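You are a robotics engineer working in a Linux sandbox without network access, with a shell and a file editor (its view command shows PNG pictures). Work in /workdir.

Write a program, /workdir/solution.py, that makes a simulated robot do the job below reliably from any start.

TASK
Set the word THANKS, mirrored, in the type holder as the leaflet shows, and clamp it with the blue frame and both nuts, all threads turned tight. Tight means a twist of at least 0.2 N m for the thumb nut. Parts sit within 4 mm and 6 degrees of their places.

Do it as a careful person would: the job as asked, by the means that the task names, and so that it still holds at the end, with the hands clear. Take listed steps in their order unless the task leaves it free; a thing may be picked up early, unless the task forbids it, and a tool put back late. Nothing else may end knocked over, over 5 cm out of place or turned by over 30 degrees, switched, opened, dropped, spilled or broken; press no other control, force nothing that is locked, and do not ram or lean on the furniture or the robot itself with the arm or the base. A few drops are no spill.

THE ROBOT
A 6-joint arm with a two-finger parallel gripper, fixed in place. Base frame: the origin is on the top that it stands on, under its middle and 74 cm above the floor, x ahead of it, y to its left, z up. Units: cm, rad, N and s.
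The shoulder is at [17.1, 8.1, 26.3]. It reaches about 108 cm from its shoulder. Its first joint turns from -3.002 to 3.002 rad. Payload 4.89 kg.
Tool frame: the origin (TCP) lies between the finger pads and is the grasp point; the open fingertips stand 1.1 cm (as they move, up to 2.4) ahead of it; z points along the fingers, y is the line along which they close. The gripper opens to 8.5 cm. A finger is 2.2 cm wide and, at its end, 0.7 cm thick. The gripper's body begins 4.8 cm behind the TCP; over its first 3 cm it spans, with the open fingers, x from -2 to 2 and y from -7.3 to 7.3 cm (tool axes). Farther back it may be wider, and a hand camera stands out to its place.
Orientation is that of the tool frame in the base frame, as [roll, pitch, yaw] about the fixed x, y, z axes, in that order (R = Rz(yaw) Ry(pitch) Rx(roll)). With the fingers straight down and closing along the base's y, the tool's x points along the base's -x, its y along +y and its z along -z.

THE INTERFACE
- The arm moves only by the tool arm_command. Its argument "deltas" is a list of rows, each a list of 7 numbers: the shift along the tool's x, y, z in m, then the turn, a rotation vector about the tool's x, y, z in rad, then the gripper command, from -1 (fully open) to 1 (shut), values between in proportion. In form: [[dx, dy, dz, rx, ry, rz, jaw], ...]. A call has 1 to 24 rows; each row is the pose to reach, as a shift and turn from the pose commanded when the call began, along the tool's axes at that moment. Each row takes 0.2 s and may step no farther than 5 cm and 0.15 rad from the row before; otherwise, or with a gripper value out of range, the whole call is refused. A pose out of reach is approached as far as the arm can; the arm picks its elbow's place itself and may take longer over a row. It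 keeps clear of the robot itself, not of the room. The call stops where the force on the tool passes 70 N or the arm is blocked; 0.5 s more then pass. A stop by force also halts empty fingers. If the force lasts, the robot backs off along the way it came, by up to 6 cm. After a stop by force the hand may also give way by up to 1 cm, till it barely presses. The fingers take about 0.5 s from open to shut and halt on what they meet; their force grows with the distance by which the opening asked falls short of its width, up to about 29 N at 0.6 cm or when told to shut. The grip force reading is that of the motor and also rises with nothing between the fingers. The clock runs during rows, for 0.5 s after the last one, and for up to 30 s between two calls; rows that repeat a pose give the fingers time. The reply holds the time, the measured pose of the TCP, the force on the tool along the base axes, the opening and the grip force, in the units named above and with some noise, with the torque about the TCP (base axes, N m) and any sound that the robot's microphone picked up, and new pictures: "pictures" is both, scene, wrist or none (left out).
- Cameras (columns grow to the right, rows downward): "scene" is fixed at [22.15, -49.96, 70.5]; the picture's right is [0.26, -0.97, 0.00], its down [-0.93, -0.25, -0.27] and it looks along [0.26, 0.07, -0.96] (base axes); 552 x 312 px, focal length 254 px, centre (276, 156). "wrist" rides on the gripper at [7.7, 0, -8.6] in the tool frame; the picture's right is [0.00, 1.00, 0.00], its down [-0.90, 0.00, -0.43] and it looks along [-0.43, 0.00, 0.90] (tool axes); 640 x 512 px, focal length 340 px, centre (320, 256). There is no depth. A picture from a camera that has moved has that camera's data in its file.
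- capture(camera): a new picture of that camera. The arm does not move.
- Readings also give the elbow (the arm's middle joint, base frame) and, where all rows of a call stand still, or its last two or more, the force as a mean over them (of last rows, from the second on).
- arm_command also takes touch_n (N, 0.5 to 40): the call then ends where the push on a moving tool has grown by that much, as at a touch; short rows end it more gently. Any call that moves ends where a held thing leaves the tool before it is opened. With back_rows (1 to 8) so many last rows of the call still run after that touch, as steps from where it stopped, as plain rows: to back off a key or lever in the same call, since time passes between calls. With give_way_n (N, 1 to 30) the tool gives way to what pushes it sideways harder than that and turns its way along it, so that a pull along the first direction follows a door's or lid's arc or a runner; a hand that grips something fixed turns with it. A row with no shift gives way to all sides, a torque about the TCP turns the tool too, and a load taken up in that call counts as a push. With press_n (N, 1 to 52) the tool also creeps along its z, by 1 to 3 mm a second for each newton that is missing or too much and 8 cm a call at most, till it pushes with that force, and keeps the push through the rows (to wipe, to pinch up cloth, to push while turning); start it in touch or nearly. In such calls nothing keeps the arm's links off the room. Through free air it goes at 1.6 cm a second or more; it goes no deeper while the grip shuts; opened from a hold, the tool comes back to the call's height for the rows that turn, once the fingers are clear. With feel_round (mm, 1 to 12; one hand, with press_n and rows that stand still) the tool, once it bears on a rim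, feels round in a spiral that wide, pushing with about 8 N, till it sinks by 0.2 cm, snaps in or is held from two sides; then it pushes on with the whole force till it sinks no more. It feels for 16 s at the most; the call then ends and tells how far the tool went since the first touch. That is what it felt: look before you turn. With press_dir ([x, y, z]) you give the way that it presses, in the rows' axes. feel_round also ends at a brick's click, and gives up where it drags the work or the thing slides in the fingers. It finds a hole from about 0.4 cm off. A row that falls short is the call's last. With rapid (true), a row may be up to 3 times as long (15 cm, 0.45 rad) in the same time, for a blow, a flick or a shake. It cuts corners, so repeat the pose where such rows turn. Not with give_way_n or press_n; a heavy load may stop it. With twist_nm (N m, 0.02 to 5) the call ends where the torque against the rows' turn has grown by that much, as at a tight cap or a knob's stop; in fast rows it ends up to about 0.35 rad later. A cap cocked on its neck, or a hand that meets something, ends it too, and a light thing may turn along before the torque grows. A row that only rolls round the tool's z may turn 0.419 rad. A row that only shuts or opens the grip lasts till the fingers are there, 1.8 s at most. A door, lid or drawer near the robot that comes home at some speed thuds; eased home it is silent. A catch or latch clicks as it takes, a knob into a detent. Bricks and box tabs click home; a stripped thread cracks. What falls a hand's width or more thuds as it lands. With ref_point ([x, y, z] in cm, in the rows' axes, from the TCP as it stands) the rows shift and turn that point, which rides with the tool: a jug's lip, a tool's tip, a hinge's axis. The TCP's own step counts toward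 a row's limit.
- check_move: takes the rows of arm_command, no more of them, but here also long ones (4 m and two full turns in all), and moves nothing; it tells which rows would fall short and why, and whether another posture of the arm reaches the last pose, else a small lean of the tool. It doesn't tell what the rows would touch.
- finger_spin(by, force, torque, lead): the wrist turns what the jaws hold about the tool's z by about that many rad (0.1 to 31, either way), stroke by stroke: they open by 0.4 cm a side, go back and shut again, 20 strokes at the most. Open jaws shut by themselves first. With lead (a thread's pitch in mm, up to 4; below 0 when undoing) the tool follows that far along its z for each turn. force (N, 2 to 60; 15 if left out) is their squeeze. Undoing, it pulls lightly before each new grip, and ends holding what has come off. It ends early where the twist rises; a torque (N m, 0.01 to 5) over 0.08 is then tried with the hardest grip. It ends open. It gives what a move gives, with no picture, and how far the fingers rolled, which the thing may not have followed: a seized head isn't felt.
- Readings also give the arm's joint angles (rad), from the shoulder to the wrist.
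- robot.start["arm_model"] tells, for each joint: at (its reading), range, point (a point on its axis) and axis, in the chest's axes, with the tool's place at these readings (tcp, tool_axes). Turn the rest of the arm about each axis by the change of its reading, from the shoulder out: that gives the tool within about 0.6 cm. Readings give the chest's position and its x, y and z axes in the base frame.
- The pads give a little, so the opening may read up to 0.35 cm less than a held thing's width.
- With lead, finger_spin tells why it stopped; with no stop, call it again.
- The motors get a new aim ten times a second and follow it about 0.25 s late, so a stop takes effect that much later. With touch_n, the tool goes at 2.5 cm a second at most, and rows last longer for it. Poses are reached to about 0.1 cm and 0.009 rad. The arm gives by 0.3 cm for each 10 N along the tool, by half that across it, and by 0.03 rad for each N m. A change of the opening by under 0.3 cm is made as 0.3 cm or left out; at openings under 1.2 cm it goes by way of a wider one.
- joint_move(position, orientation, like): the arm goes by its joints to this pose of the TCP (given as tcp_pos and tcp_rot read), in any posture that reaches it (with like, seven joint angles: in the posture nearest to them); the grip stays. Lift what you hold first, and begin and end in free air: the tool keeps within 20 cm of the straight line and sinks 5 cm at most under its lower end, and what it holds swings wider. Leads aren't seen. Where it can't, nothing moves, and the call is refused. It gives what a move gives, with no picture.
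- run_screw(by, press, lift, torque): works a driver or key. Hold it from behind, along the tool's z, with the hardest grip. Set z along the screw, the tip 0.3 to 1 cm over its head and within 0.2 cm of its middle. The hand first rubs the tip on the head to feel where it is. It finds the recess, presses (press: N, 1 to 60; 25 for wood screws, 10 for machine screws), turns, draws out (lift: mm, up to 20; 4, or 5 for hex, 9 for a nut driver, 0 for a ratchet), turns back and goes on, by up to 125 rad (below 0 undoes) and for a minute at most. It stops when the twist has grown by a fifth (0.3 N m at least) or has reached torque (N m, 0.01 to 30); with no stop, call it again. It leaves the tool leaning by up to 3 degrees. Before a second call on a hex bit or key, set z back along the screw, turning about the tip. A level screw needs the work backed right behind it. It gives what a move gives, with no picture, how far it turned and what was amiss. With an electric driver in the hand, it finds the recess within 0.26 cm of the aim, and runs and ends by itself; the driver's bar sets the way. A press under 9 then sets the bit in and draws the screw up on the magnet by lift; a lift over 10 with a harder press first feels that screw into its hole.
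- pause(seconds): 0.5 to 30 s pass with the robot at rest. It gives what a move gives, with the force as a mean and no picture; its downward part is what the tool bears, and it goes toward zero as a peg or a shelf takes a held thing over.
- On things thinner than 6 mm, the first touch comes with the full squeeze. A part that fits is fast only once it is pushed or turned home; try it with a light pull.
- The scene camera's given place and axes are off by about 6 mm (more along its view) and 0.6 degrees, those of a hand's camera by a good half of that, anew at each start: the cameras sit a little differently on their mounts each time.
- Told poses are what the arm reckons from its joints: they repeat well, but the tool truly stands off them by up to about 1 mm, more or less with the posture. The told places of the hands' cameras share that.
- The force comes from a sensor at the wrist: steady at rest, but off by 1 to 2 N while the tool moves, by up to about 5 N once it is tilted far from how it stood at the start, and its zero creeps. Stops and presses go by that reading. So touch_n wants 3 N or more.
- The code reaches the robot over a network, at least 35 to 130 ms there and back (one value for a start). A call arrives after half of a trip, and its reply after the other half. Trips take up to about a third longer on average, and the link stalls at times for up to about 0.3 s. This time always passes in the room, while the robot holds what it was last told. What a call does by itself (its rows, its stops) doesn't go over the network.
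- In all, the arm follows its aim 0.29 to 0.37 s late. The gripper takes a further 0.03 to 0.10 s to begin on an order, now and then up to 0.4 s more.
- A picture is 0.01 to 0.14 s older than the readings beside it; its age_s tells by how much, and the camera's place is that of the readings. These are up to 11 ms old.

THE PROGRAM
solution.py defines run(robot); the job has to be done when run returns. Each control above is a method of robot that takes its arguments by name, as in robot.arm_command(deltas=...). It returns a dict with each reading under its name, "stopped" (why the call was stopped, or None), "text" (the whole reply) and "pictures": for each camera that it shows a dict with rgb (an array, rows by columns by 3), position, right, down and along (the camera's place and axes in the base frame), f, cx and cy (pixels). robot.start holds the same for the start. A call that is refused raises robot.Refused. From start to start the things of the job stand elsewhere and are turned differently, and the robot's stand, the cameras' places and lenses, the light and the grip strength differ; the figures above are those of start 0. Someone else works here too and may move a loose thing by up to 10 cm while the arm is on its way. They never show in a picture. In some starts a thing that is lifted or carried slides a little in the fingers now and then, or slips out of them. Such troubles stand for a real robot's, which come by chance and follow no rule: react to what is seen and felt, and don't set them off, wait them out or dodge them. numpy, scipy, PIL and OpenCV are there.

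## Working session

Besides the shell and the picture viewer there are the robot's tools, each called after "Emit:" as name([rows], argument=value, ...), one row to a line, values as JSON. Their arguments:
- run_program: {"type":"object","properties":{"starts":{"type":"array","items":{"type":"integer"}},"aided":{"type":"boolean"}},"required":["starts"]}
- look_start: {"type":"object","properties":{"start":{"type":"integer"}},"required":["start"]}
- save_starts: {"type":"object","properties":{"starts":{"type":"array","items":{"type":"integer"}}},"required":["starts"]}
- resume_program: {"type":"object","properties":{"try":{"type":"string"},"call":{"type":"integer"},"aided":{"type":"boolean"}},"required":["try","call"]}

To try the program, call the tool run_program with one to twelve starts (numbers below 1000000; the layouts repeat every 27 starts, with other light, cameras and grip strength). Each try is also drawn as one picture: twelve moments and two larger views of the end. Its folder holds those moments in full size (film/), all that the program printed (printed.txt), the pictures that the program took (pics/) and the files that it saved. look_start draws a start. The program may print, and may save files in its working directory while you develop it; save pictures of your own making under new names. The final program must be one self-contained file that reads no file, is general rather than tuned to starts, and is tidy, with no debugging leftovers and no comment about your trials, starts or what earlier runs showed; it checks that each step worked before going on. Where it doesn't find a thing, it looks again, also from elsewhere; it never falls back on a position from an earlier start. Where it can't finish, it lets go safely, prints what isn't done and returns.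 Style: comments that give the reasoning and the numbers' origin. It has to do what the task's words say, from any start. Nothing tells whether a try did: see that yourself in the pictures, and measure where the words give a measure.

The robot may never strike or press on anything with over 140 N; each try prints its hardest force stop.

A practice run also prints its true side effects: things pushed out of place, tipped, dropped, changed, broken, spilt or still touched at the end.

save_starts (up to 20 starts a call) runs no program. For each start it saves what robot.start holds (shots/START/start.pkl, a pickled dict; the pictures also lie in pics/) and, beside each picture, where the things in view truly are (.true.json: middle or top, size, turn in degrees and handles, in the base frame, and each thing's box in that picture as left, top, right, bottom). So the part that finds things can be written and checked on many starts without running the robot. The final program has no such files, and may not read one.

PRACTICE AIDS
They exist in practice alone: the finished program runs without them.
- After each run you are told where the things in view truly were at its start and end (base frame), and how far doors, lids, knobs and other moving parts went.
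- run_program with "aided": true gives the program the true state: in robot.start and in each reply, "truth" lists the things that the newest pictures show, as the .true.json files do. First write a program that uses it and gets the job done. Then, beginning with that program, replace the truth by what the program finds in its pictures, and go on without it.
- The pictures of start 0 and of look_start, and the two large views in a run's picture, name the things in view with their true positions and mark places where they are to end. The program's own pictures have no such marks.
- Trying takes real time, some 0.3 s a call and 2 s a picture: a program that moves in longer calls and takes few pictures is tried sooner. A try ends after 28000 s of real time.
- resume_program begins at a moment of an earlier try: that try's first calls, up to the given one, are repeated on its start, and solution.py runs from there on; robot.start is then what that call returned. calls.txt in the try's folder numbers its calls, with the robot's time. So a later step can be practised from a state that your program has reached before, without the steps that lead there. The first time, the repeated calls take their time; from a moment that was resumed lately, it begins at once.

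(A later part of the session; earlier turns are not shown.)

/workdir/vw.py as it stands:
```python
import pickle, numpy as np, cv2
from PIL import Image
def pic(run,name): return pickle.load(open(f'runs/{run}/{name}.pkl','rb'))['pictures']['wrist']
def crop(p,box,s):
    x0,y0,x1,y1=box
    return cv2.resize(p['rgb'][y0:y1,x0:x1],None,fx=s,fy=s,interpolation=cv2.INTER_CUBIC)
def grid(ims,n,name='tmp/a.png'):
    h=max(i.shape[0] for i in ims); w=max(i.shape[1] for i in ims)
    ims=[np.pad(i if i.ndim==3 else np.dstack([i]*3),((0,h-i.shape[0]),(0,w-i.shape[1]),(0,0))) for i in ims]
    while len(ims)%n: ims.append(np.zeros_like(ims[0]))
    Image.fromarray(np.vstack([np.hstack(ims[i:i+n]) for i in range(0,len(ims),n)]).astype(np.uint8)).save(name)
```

```bash
cd /workdir && cat src/c_parts.py src/d_camera.py
```

```text
# ---------------------------------------------------------------- the parts
# All sizes were measured by fitting these outlines to close pictures from many sides.

def outline(points, z, spacing, margin=0.0):
    """Samples (place, direction) along a closed polygon at height z."""
    points = np.array(points, float)
    rows = []
    for a, b in zip(points, np.roll(points, -1, axis=0)):
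        length = norm(b - a)
        count = int(round((length - 2 * margin) / spacing))
        for t in (np.arange(count) + 0.5) / max(count, 1):
            rows.append([*(a + (b - a) * (margin + t * (length - 2 * margin)) / length), z, *((b - a) / length), 0])
    return np.array(rows)


def rectangle(hx, hy):
    return [(hx, hy), (-hx, hy), (-hx, -hy), (hx, -hy)]


def circle(x, radius, z, count):
    return np.array([[x + radius * np.cos(a), radius * np.sin(a), z, -np.sin(a), np.cos(a), 0] for a in ring(count)])


def uprights(hx, hy, heights):
    return np.array([[x, y, z, 0, 0, 1] for x, y in rectangle(hx, hy) for z in heights])


def walls(outer_x, outer_y, inner_x, inner_y, z):
    """A plate with a rectangular opening, as four boxes."""
    return ([box(outer_x, (s * inner_y, s * outer_y), z) for s in (1, -1)]
            + [box((s * inner_x, s * outer_x), outer_y, z) for s in (1, -1)])


class Shape:
    """A part's edges and the boxes that it fills.  `bold` edges are plain in any light
    and lead the fit; `bright` edges are bold ones with the brighter side to their left."""

    def __init__(self, solids, bold=(), fine=(), bright=()):
        groups = [(g, kind) for kind, gs in enumerate((fine, bold, bright)) for g in gs]
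        self.edges = np.vstack([g for g, _ in groups])
        self.kind = np.concatenate([[kind] * len(g) for g, kind in groups])
        self.solids = self.hides = solids


POCKET_X, POCKET_Y, POCKET_FLOOR, PLATE_TOP = 6.53, 1.55, 0.8, 1.4
STUD_X, STUD_TOP = 10.45, 3.2
HOLDER = Shape(
    [box(12.4, 2.9, (0, 0.75)), box(1.15, (3, 4.7), (0, 2.1)), box(1.05, (4.7, 13.5), (0, 2.3))]
    + walls(12.07, 2.11, POCKET_X, POCKET_Y, (0, PLATE_TOP))
    + [box((s * STUD_X - 0.3, s * STUD_X + 0.3), 0.3, (0, 3.1)) for s in (1, -1)],
    bold=[outline(rectangle(12.47, 2.93), 0.76, 0.4, 0.25)],
    fine=[outline(rectangle(12.07, 2.11), PLATE_TOP, 0.5, 0.25)]
    + [outline(rectangle(POCKET_X, POCKET_Y), z, 0.35, 0.2) for z in (PLATE_TOP, POCKET_FLOOR)]
    + [circle(s * STUD_X, 0.195, 3.13, 10) for s in (1, -1)])

FRAME_THICK, FRAME_REST = 0.5, 1.2
FRAME = Shape(
    walls(11.8, 2.0, 6.57, 1.16, (0, 0.43)),
    bold=[outline(rectangle(11.87, 2.02), 0.44, 0.4, 0.25), outline(rectangle(6.57, 1.16), 0.44, 0.35, 0.2)],
    fine=[outline(rectangle(11.8, 2.0), 0, 0.5, 0.25), outline(rectangle(6.57, 1.16), 0, 0.5, 0.2)]
    + [circle(s * STUD_X, 0.336, 0.44, 14) for s in (1, -1)])

NUT_RADIUS, NUT_HIGH = 1.29, 1.3
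NUT = Shape([box(NUT_RADIUS, NUT_RADIUS, (0, NUT_HIGH))],
            bold=[circle(0, NUT_RADIUS, NUT_HIGH, 40), circle(0, 0.32, NUT_HIGH, 20)])
NUT.hides = []

BOARD_FLOOR = 0.8   # the wooden board; the rims on two of its sides are 1.2 high
BOARD = Shape([box(10.5, 9.5, (0, BOARD_FLOOR))] + [box((s * 9.8, s * 10.5), 9.5, (0, 1.2)) for s in (1, -1)],
              bold=[outline(rectangle(10.5, 9.5), 0.9, 0.8, 0.5)])

# The leaflet stands on its front edge, along x, and leans back towards +y on two props.
LEAFLET_SHEET = Pose(R=turn(x=-np.arctan2(16, 26.5)))
LEAFLET = Shape([], bold=[outline([(21, 31), (-21, 31), (-21, 0), (21, 0)], 0, 1.0, 0.5)])
LEAFLET.edges = np.hstack([(LEAFLET_SHEET @ Pose(R=turn(x=np.pi / 2))) @ part for part in np.hsplit(LEAFLET.edges, 2)])
LEAFLET_SOLIDS = [(LEAFLET_SHEET, box(21, (0, 0.6), (0, 31))), (Pose(), box(21, (0, 19.3), (0, 0.5))),
                  (Pose(), box(15, (6, 19.3), (0, 9))), (Pose(), box(15, (11, 19.3), (0, 18)))]

# The faces of the type, mirrored as they are cast, in tenths of a mm; the head is
# towards +y.  Outlines run anticlockwise, the A's hole clockwise.
HALF_S = [(-57, 50), (-34, 33), (-25, 44), (-14, 49), (0, 51), (12, 50), (22, 46), (30, 37), (30, 30), (22, 22),
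          (13, 18), (-24, 12), (-42, 2), (-56, -13), (-62, -33), (-56, -54), (-40, -71), (-22, -79), (0, -82),
          (24, -78), (45, -67)]
FACES = {
    "S": [HALF_S + [(-x, -y) for x, y in HALF_S]],
    "K": [[(-79, 82), (-3, 12), (-79, -77), (-79, -82), (-42, -82), (21, -9), (48, -33), (48, -82), (79, -82),
           (79, 82), (48, 82), (48, 10), (-35, 82)]],
    "N": [[(94, 82), (53, 82), (-63, -45), (-63, 82), (-94, 82), (-94, -82), (-53, -82), (63, 45), (63, -82),
           (94, -82)]],
    "A": [[(-20, 82), (-85, -82), (-52, -82), (-37, -47), (37, -47), (52, -82), (85, -82), (20, 82)],
          [(0, 50), (25, -16), (-25, -16)]],
    "H": [[(90, 82), (58, 82), (58, 15), (-58, 15), (-58, 82), (-90, 82), (-90, -82), (-58, -82), (-58, -15),
           (58, -15), (58, -82), (90, -82)]],
    "T": [[(74, 82), (-74, 82), (-74, 51), (-16, 51), (-16, -82), (16, -82), (16, 51), (74, 51)]],
    "E": [[(59, 82), (-59, 82), (-59, 51), (27, 51), (27, 15), (-44, 15), (-44, -16), (27, -16), (27, -51),
           (-59, -51), (-59, -82), (59, -82)]],
    "L": [[(54, 82), (22, 82), (22, -51), (-54, -51), (-54, -82), (54, -82)]],
}
FOOT_Y, FOOT_HIGH, BODY_Y, FACE_Z = 1.5, 0.6, 1.1, 2.5


class Sort(Shape):
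    """A piece of type: a foot that fills the pocket's width, a narrower body that the
    frame's window goes over, and, but for the spacer, a raised face on a dark ground."""

    def __init__(self, name, width, top):
        self.name, self.half, self.top = name, width / 2, top
        self.colour = "dark" if name == "spacer" else "brass"
        self.face = [np.array(line) / 100 for line in FACES.get(name, [])]
        self.reversible = name not in ("K", "A", "T", "E", "L")   # the same after half a turn
        h = self.half
        body = [outline(rectangle(h, FOOT_Y - 0.01), z, 0.2, 0.15) for z in (0.03, FOOT_HIGH - 0.03)]
        body += [outline(rectangle(h - 0.01, BODY_Y - 0.01), top - 0.06, 0.2, 0.15),
                 uprights(h - 0.01, BODY_Y - 0.01, np.arange(0.85, top - 0.2, 0.2)),
                 uprights(h - 0.01, FOOT_Y - 0.01, (0.2, 0.4))]
        solids = [box(h, FOOT_Y, (0, FOOT_HIGH)), box(h, BODY_Y, (0, top))]
        if self.face:
            super().__init__(solids, fine=body, bright=[outline(line, FACE_Z, 0.14) for line in self.face])
        else:
            super().__init__(solids, bold=body)
        self.hides = [box(h - 0.02, FOOT_Y - 0.02, (0.04, FOOT_HIGH - 0.04)),
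                      box(h - 0.02, BODY_Y - 0.02, (0.04, top - 0.07))]


SORTS = {name: Sort(name, width, 2.3) for name, width in
         dict(S=1.58, K=1.9, N=2.18, A=2.0, H=2.1, T=1.79, E=1.5, L=1.4).items()}
SORTS["spacer"] = Sort("spacer", 1.2, 2.1)
BRASS = Sort("brass", 1.9, 2.35)   # a letter whose face cannot be seen
ROW = ["S", "K", "N", "A", "H", "T", "spacer"]   # along the holder's x; the handle is towards +y


def placed(pose, solids):
    return [(pose, solid) for solid in solids]


# ---------------------------------------------------------------- the hand camera

CAMERA_TILT = np.arctan2(0.43, 0.9025)
TOLD_MOUNT = Pose([7.68, 0, -8.6], turn(y=-CAMERA_TILT) @ turn(z=np.pi / 2))


def hand_boxes(opening):
    """What the camera sees of the fingers and their links, in the tool frame."""
    o, tip = opening / 2, fingertip(opening)
    parts = [(1.1, (o, o + 0.7), (tip - 4.3, tip)), (1.1, (o + 0.3, o + 1.25), (tip - 4.3, tip - 1.2)),
             (1.6, (o, o + 2.4), (tip - 7, tip - 3.9)), (1.6, (o, o + 4), (-7.5, tip - 4.7)),
             (1.6, (o, 7.3), (-7.5, -4.5)), (2.0, (0, o), (-7.5, -5.2))]
    return [box(x, (s * y[0], s * y[1]), z) for x, y, z in parts for s in (1, -1)]


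def hidden(points, eye, solids):
    """Which points have a box between them and the eye."""
    out = np.zeros(len(points), bool)
    for pose, solid in solids:
        start, way = (points - pose.p) @ pose.R, (eye - points) @ pose.R + 1e-9
        low, high = (solid[0] + 0.004 - start) / way, (solid[1] - 0.004 - start) / way
        enter, leave = np.minimum(low, high).max(1), np.maximum(low, high).min(1)
        out |= (enter < leave) & (leave > 0) & (enter < 1)
    return out


class View:
    """A picture of the hand camera and where it was taken."""

    def __init__(self, picture, tool, opening, mount):
        self.image = picture["rgb"].astype(np.float32)
        self.f, self.centre = picture["f"], np.array([picture["cx"], picture["cy"]]) - 0.5
        self.size = np.array(self.image.shape[1::-1])
        self.tool, self.hand = tool, placed(tool, hand_boxes(opening))
        self.colours = {}
        self.remount(mount)

    def remount(self, mount):
        self.camera = self.tool @ mount
        self.blocked = self.cover(self.hand, 5)

    def project(self, points):
        q = (np.asarray(points) - self.camera.p) @ self.camera.R
        return self.centre + self.f * q[..., :2] / np.maximum(q[..., 2:], 0.5)

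    def ray(self, pixel):
        return self.camera.R @ np.r_[(np.asarray(pixel) - self.centre) / self.f, 1.0]

    def on_level(self, pixel, z):
        ray = self.ray(pixel)
        return self.camera.p + ray * (z - self.camera.p[2]) / ray[2]

    def in_picture(self, pixels, margin=4):
        return ((pixels > margin) & (pixels < self.size - 1 - margin)).all(-1)

    def shows(self, point, hiders=()):
        point = np.reshape(point, (1, 3))
        return bool(self.in_picture(self.project(point), 15)[0]
                    and not hidden(point, self.camera.p, self.hand + list(hiders))[0])

    def sample(self, pixels, image=None, method=cv2.INTER_LINEAR):
        pixels = pixels.astype(np.float32)
        return cv2.remap(self.image if image is None else image, pixels[..., 0], pixels[..., 1], method,
                         borderMode=cv2.BORDER_REPLICATE)

    def cover(self, solids, grow=0):
        """The mask of the pixels that these boxes fill."""
        mask = np.zeros(self.image.shape[:2], np.uint8)
        for pose, solid in solids:
            hull = cv2.convexHull(np.round(self.project(pose @ corners(solid)) * 8).astype(np.int32))
            cv2.fillConvexPoly(mask, hull, 1, shift=3)
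        return cv2.dilate(mask, np.ones((2 * grow + 1,) * 2, np.uint8)).astype(bool)


class Match:
    """A shape's edges looked up in a view, within `reach` pixels across each edge."""

    def __init__(self, view, shape, pose, reach, hiders=(), least_kind=0):
        points, ways = pose @ shape.edges[:, :3], shape.edges[:, 3:] @ pose.R.T
        pixels = view.project(points)
        keep = (shape.kind >= least_kind) & view.in_picture(pixels, reach + 3)
        keep &= ~hidden(points, view.camera.p, placed(pose, shape.hides) + view.hand + list(hiders))
        points, ways, pixels, self.kind = points[keep], ways[keep], pixels[keep], shape.kind[keep]
        self.miss = self.weight = np.zeros(0)
        self.by_pose = self.by_camera = np.zeros((0, 6))
        if not keep.any():
            return
        along = view.project(points + 0.01 * ways) - pixels
        along /= np.linalg.norm(along, axis=1, keepdims=True) + 1e-9
        across = np.c_[along[:, 1], -along[:, 0]]   # to the left of the edge, as seen
        steps = np.arange(-reach - 2, reach + 2.01, 0.5)
        line = pixels[:, None] + steps[None, :, None] * across[:, None]
        profile = sum(view.sample(line + side * along[:, None], method=cv2.INTER_CUBIC) for side in (-1.2, 0, 1.2)) / 3
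        slope = 2 * gaussian_filter1d(profile, 1.2, axis=1, order=1, mode="nearest")
        strength = np.where(self.kind[:, None] == 2, slope.sum(2) / np.sqrt(3), np.linalg.norm(slope, axis=2))
        inner = strength[:, 1:-1]
        peaks = (inner >= strength[:, :-2]) & (inner > strength[:, 2:]) & (abs(steps[1:-1]) <= reach)
        merit = inner * peaks * np.exp(-(steps[1:-1] / reach) ** 2)
        rows, best = np.arange(len(points)), merit.argmax(1) + 1
        a, b, c = (strength[rows, best + i] for i in (-1, 0, 1))
        found = merit.max(1) > 0
        self.miss = np.where(found, steps[best] + 0.25 * (a - c) / np.minimum(a - 2 * b + c, -1e-6), 0.0)
        self.weight = found * np.clip((b - 2) / (2 + 0.08 * profile.mean((1, 2))), 0, 1)
        # How the edge moves across itself with a shift and turn of the part or the camera.
        q = (points - view.camera.p) @ view.camera.R
        g = view.f / q[:, 2:] * np.c_[across, -(across * q[:, :2]).sum(1) / q[:, 2]]
        self.by_camera = -np.c_[g, np.cross(q, g)]
        g = g @ view.camera.R.T
        self.by_pose = np.c_[g, np.cross(points - pose.p, g)]

    def agreement(self):
        """For each edge sample: 1 where a clear edge lies right on it."""
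        return self.weight * np.exp(-(self.miss / 1.0) ** 2)


def robust_step(slopes, misses, weights, offset, spread, reach):
    """The least-squares step that outliers cannot pull far; `offset` is how far the
    unknowns already are from what was expected, within about `spread`."""
    step, scale = np.zeros(len(spread)), max(0.5, reach / 3)
    for i in range(4):
        # Neighbouring samples err together, so each counts as good to a pixel only.
        w = weights / (1 + ((misses - slopes @ step) / (scale * (2 if i == 0 else 1))) ** 2)
        step = np.linalg.solve(slopes.T @ (slopes * w[:, None]) + np.diag(1 / spread ** 2),
                               slopes.T @ (w * misses) - offset / spread ** 2)
    return step


def lying(shift, turning):
    """How well a thing's pose is known when it lies on a level of known height."""
    return np.array([shift, shift, 1e-3, 1e-4, 1e-4, turning])


def fit(views, shape, start, spread, reaches, hiders=(), axes=np.eye(3)):
    """Pull a shape onto the edges in the views, the search narrowing as `reaches` says.
    `spread` is the start's uncertainty along and about `axes`.  Returns the pose and
    the share of the bold edges that were met."""
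    pose, basis = start, np.kron(np.eye(2), axes)
    for reach in reaches:
        matches = [Match(view, shape, pose, reach, hiders, int(reach > 3)) for view in views]
        offset = np.r_[pose.p - start.p, turn_of(pose.R @ start.R.T)] @ basis
        step = basis @ robust_step(
            np.vstack([m.by_pose for m in matches]) @ basis, np.concatenate([m.miss for m in matches]),
            np.concatenate([m.weight for m in matches]), offset, np.asarray(spread, float), reach)
        pose = Pose(pose.p + step[:3], turn(*step[3:]) @ pose.R)
    met = np.concatenate([Match(view, shape, pose, 2, hiders, 1).agreement() for view in views])
    return pose, float(met.mean()) if len(met) >= 12 else 0.0


def calibrate(views, things):
    """Find the camera's true place on the hand, which is some 5 mm off the told one.
    `things` are pairs of shape and rough pose, lying at known heights; only the right
    mount makes all views agree on them.  Returns the mount and the things' poses."""
    mount, poses = TOLD_MOUNT, [pose for _, pose in things]
    spread = np.r_[[0.4] * 3, [0.008] * 3, np.tile(lying(3.0, 0.3), len(things))]
    for reach in (24, 16, 12, 12, 8, 8, 6, 4, 3, 2, 2):
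        slopes, misses, weights = [], [], []
        for view in views:
            view.remount(mount)
            for i, (shape, _) in enumerate(things):
                m = Match(view, shape, poses[i], reach, least_kind=int(reach > 3))
                block = np.zeros((len(m.miss), len(spread)))
                block[:, :6], block[:, 6 + 6 * i:12 + 6 * i] = m.by_camera, m.by_pose
                slopes.append(block)
                misses.append(m.miss)
                weights.append(m.weight)
        offset = np.r_[TOLD_MOUNT.step_to(mount), np.zeros(6 * len(things))]
        step = robust_step(np.vstack(slopes), np.concatenate(misses), np.concatenate(weights), offset, spread, reach)
        mount = mount.nudged(step[:6])
        poses = [Pose(pose.p + s[:3], turn(*s[3:]) @ pose.R) for pose, s in zip(poses, step[6:].reshape(-1, 6))]
    for view in views:
        view.remount(mount)
    return mount, poses
```

```bash
cd /workdir && cat src/e_finding.py src/f_small.py
```

```text
# ---------------------------------------------------------------- finding the large things

def tint(image):
    """Logarithms of red to green, of blue to green, and of green: the first two stay the same in shade."""
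    red, green, blue = np.log(cv2.GaussianBlur(image, (0, 0), 0.7) + 4).transpose(2, 0, 1)
    return np.array([red - green, blue - green, green])


def table_tint(views):
    """The green table is the reference that takes out the camera's colour cast and brightness."""
    t = np.hstack([tint(view.image)[:, ::4, ::4].reshape(3, -1) for view in views])
    return np.median(t[:, (t[0] < -0.1) & (t[1] > -0.45) & (t[1] < 0.2) & (t[2] > 3.5)], axis=1)


def colours(image, table):
    """Masks of the materials.  The limits lie midway between the tints measured on them."""
    red, blue, light = tint(image) - table[:, None, None]
    brass = (blue < -0.75) & (red - 0.4 * blue < 1.9) & (light > -1.1)
    brass = cv2.morphologyEx(brass.astype(np.uint8), cv2.MORPH_CLOSE, np.ones((3, 3), np.uint8)) > 0
    return dict(green=(red > -0.45) & (red < 0.14) & (abs(blue) < 0.2) & (light > -0.9),
                wood=(red > 0.3) & (red < 0.75) & (blue < -0.07) & (blue > -0.62) & (light > -0.25),
                grey=(red > 0.15) & (red < 0.6) & (blue > -0.07) & (blue < 0.4) & (light > -1.5),
                blue=(blue > 0.55) & (red < 0.15) & (light > -2.2),
                brown=(red > 0.58) & (blue < 0.05) & (light < 0.2),
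                dark=light < -0.85, brass=brass)


class TopView:
    """The views laid together on a level, as seen from straight above."""
    CELL = 0.4

    def __init__(self, views, hiders=(), x=(-28, 66), y=(-112, 22)):
        self.views, self.hiders = views, list(hiders)
        self.places = np.dstack(np.meshgrid(np.arange(*x, self.CELL), np.arange(*y, self.CELL)))
        self.levels = {}

    def sights(self, z):
        """For each view: where the cells lie in it, and how much it counts there."""
        if z not in self.levels:
            points = np.dstack([self.places, np.full(self.places.shape[:2], z)])
            self.levels[z] = []
            for view in self.views:
                pixels, ray = view.project(points), view.camera.p - points
                seen = view.in_picture(pixels) & (ray @ view.camera.R[:, 2] < 0)
                seen &= view.sample(pixels, view.blocked.astype(np.uint8), cv2.INTER_NEAREST) == 0
                seen[seen] = ~hidden(points[seen], view.camera.p, self.hiders)
                self.levels[z].append((pixels, seen * (ray[..., 2] / np.linalg.norm(ray, axis=2)) ** 4))
        return self.levels[z]

    def share(self, colour, z):
        """For each cell: the share of the views that show this colour there."""
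        total = sum(weight for _, weight in self.sights(z))
        found = sum(weight * view.sample(pixels, view.colours[colour].astype(np.float32))
                    for view, (pixels, weight) in zip(self.views, self.sights(z)))
        return (found / np.maximum(total, 0.02)).astype(np.float32)

    def patch(self, reach):
        steps = np.arange(-np.ceil(reach / self.CELL), np.ceil(reach / self.CELL) + 1) * self.CELL
        return np.dstack(np.meshgrid(steps, steps))

    def covered(self, solids, margin=0.0):
        """The cells under these boxes."""
        points = np.dstack([self.places, np.zeros(self.places.shape[:2])])
        mask = np.zeros(points.shape[:2], bool)
        for pose, solid in solids:
            mask |= distance_to((pose.inv() @ points)[..., :2], solid[:, :2]) < margin
        return mask

    def search(self, zones, yaws, within):
        """The place and yaw where a pattern is met best, and how well, from 0 to 1.  A zone
        is a colour, a level, and the rectangles (x range, y range) that show it."""
        boxes = [[box(x, y, 0)[:, :2] for x, y in areas] for _, _, areas in zones]
        patch = self.patch(max(np.linalg.norm(abs(b).max(0)) for group in boxes for b in group))
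        layers = [self.share(colour, z) for colour, z, _ in zones]
        best = (0.0, None)
        for yaw in yaws:
            local, score = patch @ turn(z=yaw)[:2, :2], 0
            for layer, group in zip(layers, boxes):
                kernel = np.any([distance_to(local, b) <= 0 for b in group], axis=0).astype(np.float32)
                score = score + cv2.filter2D(layer, -1, kernel / kernel.sum(), borderType=cv2.BORDER_CONSTANT)
            cell = np.unravel_index((score * within).argmax(), score.shape)
            if score[cell] / len(zones) > best[0]:
                best = (float(score[cell]) / len(zones), flat(*self.places[cell], 0, yaw))
        return best

    def table(self):
        """The outline of the table: the hull of the large green stretches."""
        green = cv2.morphologyEx((self.share("green", 0) > 0.6).astype(np.uint8), cv2.MORPH_OPEN, np.ones((5, 5)))
        _, labels, stats, _ = cv2.connectedComponentsWithStats(green)
        large = np.flatnonzero(stats[1:, cv2.CC_STAT_AREA] * self.CELL ** 2 > 150) + 1
        return cv2.convexHull(self.places[np.isin(labels, large)].astype(np.float32))

    def inside(self, hull):
        """For each cell: how far it lies inside this outline, below zero if outside."""
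        a = hull[:, 0]
        along = np.roll(a, -1, axis=0) - a
        inward = np.c_[-along[:, 1], along[:, 0]] / np.linalg.norm(along, axis=1, keepdims=True)
        return (self.places @ inward.T - (a * inward).sum(1)).min(2)

    def spots(self, colour, z, least):
        """The middles of blobs of a small part's size, as (strength, point), the best first."""
        distance = np.linalg.norm(self.patch(3.2), axis=2)
        core, rim = distance < 1.0, (distance > 2.3) & (distance < 3.2)
        score = cv2.filter2D(self.share(colour, z), -1, core / core.sum() - rim / rim.sum())
        score = cv2.GaussianBlur(score, (0, 0), 1.0)
        peaks = (score == cv2.dilate(score, np.ones((9, 9), np.uint8))) & (score > least)
        return sorted(((float(s), np.r_[p, z]) for s, p in zip(score[peaks], self.places[peaks])), key=lambda s: -s[0])


def border(x, y, near, far):
    """The strips round a rectangle, from near to far outside it."""
    return ([(x, (s * (y + near), s * (y + far))) for s in (1, -1)]
            + [((s * (x + near), s * (x + far)), y) for s in (1, -1)])


# What the large things look like from above; the steel may be anything from black to white.
HOLDER_LOOKS = [("grey", 0.9, [(12.2, 2.7)]), ("brown", 1.3, [(0.8, (8, 13))]),
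                ("green", 0.9, border(12.5, 3.0, 0.5, 1.5))]
FRAME_LOOKS = [("blue", 1.6, [((s * 6.9, s * 11.6), 1.8) for s in (1, -1)]), ("blue", 1.6, border(6.5, 1.16, 0.1, 0.7))]
BOARD_LOOKS = [("wood", 0.9, border(9.2, 8.2, 0.0, 1.2)), ("green", 0.9, border(10.5, 9.5, 0.2, 1.4))]
LEAFLET_LOOKS = [("grey", 0, [(20.5, (0.3, 2.5))]), ("green", 0, [(21, (-2.0, -0.3))]),
                 ("green", 0, [((s * 21.5, s * 23.5), (-1.0, 0.6)) for s in (1, -1)])]
# ---------------------------------------------------------------- finding the small parts

FACE_CELL = 0.08


def face_pattern(sort):
    """The top of a letter as a small picture, rows along y: 1 on the face, 0 on its ground."""
    size = np.round(np.array([sort.half, BODY_Y]) * 2 / FACE_CELL - 2).astype(int) // 2 * 2 + 1
    fine = np.zeros(size[::-1] * 8, np.uint8)
    lines = [np.round((line / FACE_CELL + size / 2) * 8 - 0.5).astype(np.int32) for line in sort.face]
    cv2.fillPoly(fine, lines, 255)
    small = cv2.resize(fine, tuple(map(int, size)), interpolation=cv2.INTER_AREA).astype(np.float32) / 255
    return cv2.GaussianBlur(small, (0, 0), 0.7)


PATTERNS = {name: face_pattern(sort) for name, sort in SORTS.items() if sort.face}


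def face_picture(view, pose, size):
    """The plane of a letter's face as this view shows it.  The blue channel parts face from brass."""
    x, y = np.meshgrid(*[(np.arange(n) - (n - 1) / 2) * FACE_CELL for n in size])
    return view.sample(view.project(pose @ np.dstack([x, y, np.full(x.shape, FACE_Z)])))[..., 1:].mean(2)


def facing(views, pose, hiders=()):
    """The views that show the face of a letter at this pose, the best first."""
    centre = pose @ [0, 0, FACE_Z]
    merit = [(view.camera.p - centre) @ pose.R[:, 2] / norm(view.camera.p - centre) ** 2 for view in views]
    rim = pose @ np.c_[rectangle(0.8, 0.8), [FACE_Z] * 4]
    return [view for m, view in sorted(zip(merit, views), key=lambda pair: -pair[0])
            if m * norm(view.camera.p - centre) > 0.35 and all(view.shows(p, hiders) for p in rim)]


def likeness(views, sort, pose):
    """How much the face seen at this pose is like the sort's, up to 1; None if no view shows it."""
    pattern = PATTERNS[sort.name]
    scores = [cv2.matchTemplate(face_picture(view, pose, np.add(pattern.shape[::-1], 2)), pattern,
                                cv2.TM_CCOEFF_NORMED).max() for view in facing(views, pose)[:3]]
    return float(np.mean(scores)) if scores else None


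def read_face(views, around, reach, yaws, hiders=()):
    """Look for a face within reach of a pose, in its plane.  Returns (likeness, pose) by letter."""
    views, size = facing(views, around, hiders)[:3], 2 * int((reach + BODY_Y) / FACE_CELL) + 1
    best = {name: (0.0, around) for name in PATTERNS}
    for yaw in yaws if views else ():
        pose = around @ flat(0, 0, 0, yaw)
        pictures = [face_picture(view, pose, (size, size)) for view in views]
        for name, pattern in PATTERNS.items():
            score = sum(cv2.matchTemplate(p, pattern, cv2.TM_CCOEFF_NORMED) for p in pictures) / len(views)
            _, top, _, cell = cv2.minMaxLoc(score)
            if top > best[name][0]:
                best[name] = (top, pose @ flat(*(cell - (np.array(score.shape[::-1]) - 1) / 2) * FACE_CELL))
    return best


def part_mask(view, colour):
    """1 where a view shows a small part of this colour, -1 on table and board, else 0."""
    rest = ~(view.colours["green"] | view.colours["wood"])
    part = view.colours[colour] & rest
    if colour == "brass":   # a face has the colour of wood; its dark ground closes it in
        rest = cv2.morphologyEx(rest.astype(np.uint8), cv2.MORPH_CLOSE, np.ones((9, 9), np.uint8)) > 0
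        rest &= ~view.colours["green"]
    return np.where(view.blocked, 0, part - 1.0 * ~rest).astype(np.float32)


# Ways in which a piece may lie, 20 to 30 degrees apart; half a turn about its own z changes nothing.
# On its side it is tilted by 90 degrees, on the edge of its foot by 103.
LEANS = [turn(*(deg(tilt) * np.array([np.cos(a), np.sin(a), 0])))
         for tilt, count in ((0, 1), (22, 4), (45, 4), (68, 6), (90, 6), (103, 4), (125, 4), (158, 4), (180, 1))
         for a in ring(2 * count)[:count]]


def outline_guesses(views, sort, point, colour, count=8):
    """The poses near a point whose outlines best cover the part in all views."""
    cell, middle = 0.1, np.array([0, 0, 1.1])
    steps = np.arange(-42, 43) * cell
    windows = []
    for view in views:
        away = (view.camera.p - point) / norm(view.camera.p - point)
        u = np.cross(view.camera.R[:, 1], away)
        axes = np.array([u / norm(u), np.cross(away, u) / norm(u), away])
        grid = point + np.dstack(np.meshgrid(steps, steps)) @ axes[:2]
        windows.append((view.camera.p, axes, view.sample(view.project(grid), part_mask(view, colour))))
    guesses = []
    for R in (turn(z=yaw) @ lean for lean in LEANS for yaw in ring(30)):
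        score, normal, right = 0.0, np.zeros((3, 3)), np.zeros(3)
        for eye, axes, mask in windows:
            shadow = np.zeros((49, 49), np.float32)
            for solid in sort.solids:
                q = (corners(solid) - middle) @ R.T @ axes.T
                q = q[:, :2] / (1 - q[:, 2:] / norm(eye - point)) / cell + 24
                cv2.fillConvexPoly(shadow, cv2.convexHull((q * 8).astype(np.int32)), 1, shift=3)
            _, top, _, at = cv2.minMaxLoc(cv2.matchTemplate(mask, shadow, cv2.TM_CCORR))
            score += top
            # The piece's middle is the point nearest to the rays through its outlines.
            ray = point + (np.array(at) - 18) * cell @ axes[:2] - eye
            across = np.eye(3) - np.outer(ray, ray) / (ray @ ray)
            normal, right = normal + across, right + across @ eye
        centre = np.linalg.solve(normal + 1e-3 * np.eye(3), right + 1e-3 * point)
        guesses.append((score, Pose(centre - R @ middle, R)))
    chosen = []
    for _, pose in sorted(guesses, key=lambda g: -g[0]):
        if all(np.trace(pose.R.T @ other.R) < 2.8 for other in chosen):   # over 25 degrees apart
            chosen.append(pose)
            if len(chosen) == count:
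                break
    return chosen


def outline_share(views, sort, pose, colour):
    """How well the outline at this pose and the part's colour cover each other, up to 1."""
    shares = []
    for view in views:
        mask, solids = part_mask(view, colour), placed(pose, sort.solids)
        inner, outer = view.cover(solids), view.cover(solids, 5)
        rim = outer & ~inner
        if inner.any() and rim.any():
            shares.append(1 - (mask[inner] < 0).mean() - (mask[rim] > 0).mean())
    return float(np.mean(shares)) if shares else 0.0


class Piece:
    """A small part as it was last seen; `merit` is how well its shape met the pictures."""

    def __init__(self, shape, pose, merit=0.0):
        self.shape, self.pose, self.merit = shape, pose, merit
        self.name = shape.name

    @property
    def centre(self):
        return self.pose @ [0, 0, self.shape.top / 2]

    @property
    def solids(self):
        return placed(self.pose, self.shape.solids)


FREELY = np.array([0.3, 0.3, 0.3, 0.2, 0.2, 0.2])   # how far a guess may be off, any way


def fitted(views, shape, guess, spread, hiders=()):
    """Fit a small part and judge it: by its edges, and by its face or else its outline."""
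    pose, _ = fit(views, shape, guess, spread, (6, 4, 3, 2, 2), hiders)
    met = np.concatenate([Match(view, shape, pose, 2, hiders).agreement() for view in views])
    if len(met) < 20:
        return Piece(shape, pose)
    if shape.name in PATTERNS:
        other = likeness(views, shape, pose) or 0.0
    else:
        other = outline_share(views, shape, pose, shape.colour)
    return Piece(shape, pose, (float(met.mean()) + other) / 2)


def best_of(pieces):
    return max(pieces, key=lambda piece: piece.merit, default=None)


def likely_letters(reading):
    """The two letters that a face is most like, if it is like any."""
    ranked = sorted(reading.items(), key=lambda item: -item[1][0])[:2]
    return [(SORTS[name], pose) for name, (score, pose) in ranked if score > 0.5]


def examine_letter(views, point, levels, hiders):
    """The letter near a point, from close views.  Most stand upright on a known level."""
    found = [fitted(views, sort, guess, lying(0.3, 0.1), hiders) for level in levels
             for sort, guess in likely_letters(read_face(views, flat(*point[:2], level), 1.8, ring(60), hiders))]
    if found and best_of(found).merit > SURE:
        return best_of(found)
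    blank = [fitted(views, BRASS, guess, FREELY, hiders) for guess in outline_guesses(views, BRASS, point, "brass")]
    yaws = np.add.outer([0, np.pi], deg([-18, -12, -6, 0, 6, 12, 18])).ravel()
    for piece in blank:
        for sort, guess in likely_letters(read_face(views, piece.pose, 0.6, yaws, hiders)):
            found.append(fitted(views, sort, fit(views, sort, guess, FREELY, (6, 4, 3, 3), hiders)[0], FREELY, hiders))
    return best_of(found) if found and best_of(found).merit > SURE else best_of(blank)


SURE = 0.75
```

```bash
cd /workdir && cat dev.py rec.py exphead.py; echo ------; cat exp2.py; echo ------; cat exp3.py; ls tmp runs
```

```text
"""offline helpers"""
import glob, pickle, os, sys, time
from PIL import Image
from vw import grid
src=''.join(open(f).read() for f in sorted(glob.glob('/workdir/src/*.py')))
exec(compile(src,'solution_all','exec'))
def load(f,mount=None):
    d=pickle.load(open(f,'rb'))
    tool=Pose(d['tcp_pos'],Rotation.from_euler('xyz',d['tcp_rot']).as_matrix())
    v=View(d['pictures']['wrist'],tool,d['opening'],mount or TOLD_MOUNT); v.d=d; v.name=f
    return v
def gam(a): return (255*(np.clip(a,0,255)/255.)**0.75).astype(np.uint8)
def overlay(v,items,s=2,bx=None):
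    x0,y0,x1,y1=bx or (0,0,640,512)
    im=cv2.resize(gam(v.image[y0:y1,x0:x1]),None,fx=s,fy=s,interpolation=cv2.INTER_CUBIC)
    for shape,pose in items:
        P=pose@shape.edges[:,:3]; P=P[~hidden(P,v.camera.p,placed(pose,shape.hides)+v.hand)]
        for u in (v.project(P)-[x0,y0]+0.5)*s-0.5:
            if abs(u).max()<1e4: cv2.circle(im,(int(u[0]*16),int(u[1]*16)),8,(255,0,0),-1,cv2.LINE_AA,4)
    return im
def around(v,p,h=50):
    u=np.clip(v.project(p).astype(int),h,[640-h,512-h]); return (u[0]-h,u[1]-h,u[0]+h,u[1]+h)
def truths(run):
    T={}
    for f in sorted(glob.glob(run+'/v*_s*.pkl')):
        for t in pickle.load(open(f,'rb'))['truth']:
            T[t['name'] if 'nut' not in t['name'] else ('nut',round(t['centre'][0]/3),round(t['centre'][1]/3))]=t
    return T
def tpose(t):
    n=t['name']; p=flat(*t['centre'][:2],t['foot_top_z'][0],deg(t['yaw']))
    if n=='type holder': return p@Pose([0,-5.25,0])
    if n=='leaflet': return p@Pose([0,-9.65,0])
    return p
RUNS=[f'runs/008_start{s}' for s in (2,5,9,10,11,13,14,18,22,23,26)]
def mount_of(run): return Pose(*pickle.load(open(run+'/mount.pk','rb')))
def closeups(run):
    m=mount_of(run); tt=table_tint([load(f) for f in sorted(glob.glob(run+'/v*_s?.pkl'))]); out={}
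    for f in sorted(glob.glob(run+'/v*_p*.pkl')):
        tag=f.split('_p')[-1][:-5]; v=load(f,m); v.colours=colours(v.image,tt); out.setdefault(tag,[]).append(v)
    for tag,V in out.items():
        t=[t for t in V[-1].d['truth'] if t['name'].split()[-1]==tag]
        if t: yield tag,V,min(t,key=lambda t:norm(np.array(t['centre'])-V[-1].tool.p))


# ---- development recorder
import pickle as _pk
class _Rec:
    def __init__(s,r): s.r=r; s.n=0; s.start=r.start; s.Refused=r.Refused; s.tag=''
    def __getattr__(s,name):
        f=getattr(s.r,name)
        def g(**kw):
            out=f(**kw); s.n+=1
            if out.get('pictures') and 'tcp_pos' in out:
                _pk.dump(dict(out),open(f'v{s.n:04d}{s.tag}.pkl','wb')); s.tag=''
            return out
        return g

def run(robot):
    robot=_Rec(robot); arm=Arm(robot); T={}; S={'mount':TOLD_MOUNT}
    def look(tag):
        robot.tag='_'+tag; arm.wait(2,pictures='wrist')
        for t in arm.reply['truth']: T[t['name'] if 'nut' not in t['name'] else ('nut',round(t['centre'][0]/3),round(t['centre'][1]/3))]=t
        return View(arm.reply['pictures']['wrist'],arm.tool,arm.opening,S['mount'])
    def tpose(t):
        n=t['name']; p=flat(*t['centre'][:2],t['foot_top_z'][0],deg(t['yaw']))
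        return p@Pose([0,-5.25,0]) if n=='type holder' else p
    def f6(s): return np.round(s*[1,1,1,57.3,57.3,57.3],2)
    def txt(): 
        t=arm.reply['text']; return [l for l in t.split('\n') if not l.startswith(('chest','joint ang','elbow','tcp_'))]
------

def run(robot):
    robot=_Rec(robot); arm=Arm(robot); T={}; S={'mount':TOLD_MOUNT}
    def look(tag):
        robot.tag='_'+tag; arm.wait(2,pictures='wrist')
        for t in arm.reply['truth']: T[t['name'] if 'nut' not in t['name'] else ('nut',round(t['centre'][0]/3),round(t['centre'][1]/3))]=t
        return View(arm.reply['pictures']['wrist'],arm.tool,arm.opening,S['mount'])
    def tpose(t):
        n=t['name']; p=flat(*t['centre'][:2],t['foot_top_z'][0],deg(t['yaw']))
        return p@Pose([0,-5.25,0]) if n=='type holder' else p
    def f6(s): return np.round(s*[1,1,1,57.3,57.3,57.3],2)
    arm.line(arm.tool.at_height(33)); V=[]
    for i,(x,y,z,yaw,lean) in enumerate([(22,-68,29,0,0),(44,-22,28,0.4,0),(44,-60,28,0,0)]):
        arm.line(Pose([x,y,z],fingers_down(yaw)@turn(y=-lean)),4.5); V.append(look(f's{i}'))
    hp=tpose(T['type holder'])
    for i,roll in enumerate((-2.3,-0.8,0.8,2.3)):
        arm.line(tool_from_wrist(hp.p+[0,0,14],[0,0,roll]),4.5); V.append(look(f'c{i}'))
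    S['mount'],(hp,fp)=calibrate(V,[(HOLDER,hp),(FRAME,tpose(T['clamp frame']))])
    print('mount',f6(TOLD_MOUNT.step_to(S['mount'])))
    edge=-POCKET_X+0.05; done=[]
    for n,name in enumerate(ROW):
        sort=SORTS[name]; key='steel spacer' if name=='spacer' else 'brass letter '+name.lower()
        side=0 if n%2==0 else np.pi
        grip=Pose([0 if n==0 else 1.25-sort.half,0,0.85+fingertip(2.1)],fingers_down(side))
        p=tpose(T[key])
        if not Posture(p@grip).reachable or not Posture(hp@grip).reachable:
            grip=Pose(grip.p,fingers_down(side+np.pi))
        arm.set_opening(4.0)
        for k in range(3):
            arm.line((p@grip).shifted(UP*5),4.5); v=look(name+'hover'); p0=tpose(T[key])
            moved=norm(p0.p-p.p)>0.5
            p,q=fit([v],sort,p0,lying(0.3,0.1),(6,4,3,2))
            if not moved: break
        arm.line((p@grip).shifted(UP*2),2); 
        print(name,'down',arm.line(p@grip,0.7,touch_n=8)); arm.settle(p@grip)
        arm.set_opening(0); at=arm.tool
        print('  opening',arm.opening,arm.reply['gripper_force'],arm.reply['force'],'t',arm.reply['t'])
        arm.line(at.shifted(UP*4.5),1.5)
        held=at.inv()@p
        x=edge+sort.half
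        def measure(tag):
            nonlocal hp,held
            v=look(name+tag)
            lp,q=fit([v],sort,arm.tool@held,[0.3,0.1,0.1,0.02,0.1,0.02],(6,4,3,2),axes=arm.tool.R)
            hid=placed(lp,sort.solids)+[(hp@pp,b) for s_,pp in done for b in s_.solids]
            hp2,q2=fit([v],HOLDER,hp,lying(0.3,0.02),(6,4,3,2),hid)
            print('  ',tag,'held change',f6(held.step_to(arm.tool.inv()@lp)),round(q,2),'holder change',f6(hp.step_to(hp2))[[0,1,5]],round(q2,2),'letter in holder',f6(hp2.step_to(lp)))
            hp=hp2; held=arm.tool.inv()@lp
        def aim(x,z): 
            t=hp@Pose([x,0,z])@held.inv()
            return Pose(t.p,fingers_down(t.yaw))
        arm.line(aim(x+0.8,4.5),3); arm.line(aim(x+0.8,1.8),1.5); arm.settle(aim(x+0.8,1.8)); measure('a')
        gap=0.12 if name=='spacer' else 0.3
        arm.settle(aim(x+gap,1.7)); measure('b')
        arm.settle(aim(x+gap,1.7))
        s=arm.line(aim(x+gap,0.5),0.1,touch_n=4)
        print('   insert',s,f6(hp.step_to(arm.tool@held)),arm.reply['force'],arm.reply['moment'],repr(arm.reply['text'][-200:]))
        arm.settle(aim(x+gap,0.85)); measure('c')
        arm.settle(aim(x+0.02,0.83)); print('   force',arm.force())
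        arm.set_opening(3.2); arm.line(arm.tool.shifted(UP*3),1.5)
        v=look(name+'after')
        lp,q=fit([v],sort,hp@Pose([x,0,0.8]),lying(0.3,0.05),(6,4,3,2),[(hp@pp,b) for s_,pp in done for b in s_.solids])
        hid=placed(lp,sort.solids)+[(hp@pp,b) for s_,pp in done for b in s_.solids]
        hp,q2=fit([v],HOLDER,hp,lying(0.3,0.02),(6,4,3,2),hid)
        print('   after',f6(hp.step_to(lp)),q,q2,'wanted',x+0.02,'truth',f6(tpose(T['type holder']).step_to(tpose(T[key]))),T[key]['tilt'])
        done.append((sort,hp.inv()@lp)); edge=done[-1][1].p[0]+sort.half
        arm.line(arm.tool.shifted(UP*2),2)
    _pk.dump(dict(mount=(S['mount'].p,S['mount'].R),hp=(hp.p,hp.R),fp=(fp.p,fp.R),T=T),open('state.pk','wb'))
------
    arm.line(arm.tool.at_height(33)); V=[]
    for i,(x,y,z,yaw,lean) in enumerate([(22,-68,29,0,0),(44,-22,28,0.4,0),(44,-60,28,0,0)]):
        arm.line(Pose([x,y,z],fingers_down(yaw)@turn(y=-lean)),4.5); V.append(look(f's{i}'))
    hp=tpose(T['type holder'])
    for i,roll in enumerate((-2.3,-0.8,0.8,2.3)):
        arm.line(tool_from_wrist(hp.p+[0,0,14],[0,0,roll]),4.5); V.append(look(f'c{i}'))
    S['mount'],(hp,fp)=calibrate(V,[(HOLDER,hp),(FRAME,tpose(T['clamp frame']))])
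    nuts=[tpose(t) for k,t in T.items() if not isinstance(k,str)]
    grip=Pose([2.4,0,0.05+fingertip(4.0)],fingers_down(0))
    arm.set_opening(6.0)
    arm.line((fp@grip).shifted(UP*6),4.5); v=look('fhover')
    fp,q=fit([v],FRAME,fp,lying(0.3,0.02),(6,4,3,2))
    print('down',arm.line(fp@grip,1.0)); arm.settle(fp@grip); arm.set_opening(0); print(txt())
    held=arm.tool.inv()@fp
    f0=arm.force()
    arm.line(arm.tool.shifted(UP*4),1.0); print('lifted',arm.force()-f0,txt())
    def aim(z): return hp@Pose([0,0,z])@held.inv()
    def measure(tag):
        nonlocal hp,held
        v=look('f'+tag)
        lp,q=fit([v],FRAME,arm.tool@held,[0.3,0.1,0.1,0.02,0.05,0.02],(6,4,3,2),axes=arm.tool.R)
        hp2,q2=fit([v],HOLDER,hp,lying(0.3,0.02),(6,4,3,2),placed(lp,FRAME.solids))
        print('  ',tag,'held change',f6(held.step_to(arm.tool.inv()@lp)),round(q,2),'holder change',f6(hp.step_to(hp2))[[0,1,5]],round(q2,2),'frame in holder',f6(hp2.step_to(lp)))
        hp=hp2; held=arm.tool.inv()@lp
    arm.line(aim(5.2),3); arm.settle(aim(3.7)); measure('a'); arm.settle(aim(3.6)); measure('b'); arm.settle(aim(3.6))
    s=arm.line(aim(1.2),0.15,touch_n=5); print('insert',s,f6(hp.step_to(arm.tool@held)),txt()); measure('c')
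    arm.set_opening(5.0); arm.line(arm.tool.shifted(UP*5),1.5); v=look('fafter'); print(T['clamp frame'],T['type holder'])
    n=nuts[0]; grip=Pose([0,0,0.2+fingertip(2.6)],fingers_down(hp.yaw))
    arm.set_opening(4.4)
    arm.line((n@grip).shifted(UP*6),4.5); v=look('nhover'); n,q=fit([v],NUT,n,lying(0.3,1e-4),(6,4,3,2)); n=Pose(n.p); print(q)
    arm.line(n@grip,1.0); arm.settle(n@grip); arm.set_opening(0); print(txt()); held=arm.tool.inv()@n
    arm.line(arm.tool.shifted(UP*4.5),1.5)
    stud=hp@[STUD_X,0,0]
    def aim(z): return Pose(stud+UP*z)@held.inv()
    arm.line(aim(4.5),3); arm.settle(aim(3.6)); v=look('na')
    lp,q=fit([v],NUT,arm.tool@held,[0.3,0.1,0.1,0.02,0.05,1e-4],(6,4,3,2),axes=arm.tool.R)
    hp2,q2=fit([v],HOLDER,hp,lying(0.3,0.02),(6,4,3,2),placed(lp,NUT.solids)+placed(hp@Pose([0,0,1.4]),FRAME.solids))
    print('held change',f6(held.step_to(arm.tool.inv()@lp)),q,f6(hp.step_to(hp2)),q2)
    hp=hp2; held=arm.tool.inv()@lp; stud=hp@[STUD_X,0,0]
    arm.settle(aim(3.5))
    s=arm.line(aim(2.0),0.1,touch_n=4); print('touch',s,(arm.tool@held).p-stud,txt()); look('nb')
    print('call',robot.n)
    _pk.dump(dict(mount=(S['mount'].p,S['mount'].R),hp=(hp.p,hp.R),held=(held.p,held.R),T=T),open('state.pk','wb'))
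    for i in range(4):
        arm.reply=robot.finger_spin(by=31.0,torque=0.3,lead=1.0); print('spin',arm.tool.p,txt())
        look('nspin%d'%i); print([t for t in arm.reply['truth'] if 'nut' in t['name'] or 'holder' in t['name']])
        if arm.reply['stopped']: break
runs:
002_start1
004_start0
005_start0
006_start13
007_start24
008_start10
008_start11
008_start13
008_start14
008_start17
008_start18
008_start2
008_start22
008_start23
008_start26
008_start5
008_start9
009_start24
010_start24

tmp:
a.png
b.png
cal13.npy
m0.png
m1.png
m2.png
m_006_start13.npy
m_007_start24.npy
s0.png
v1.py
v10.py
v11.py
v12.py
v2.py
v3.py
v4.py
v5.py
v6.py
v7.py
v8.py
v9.py
```

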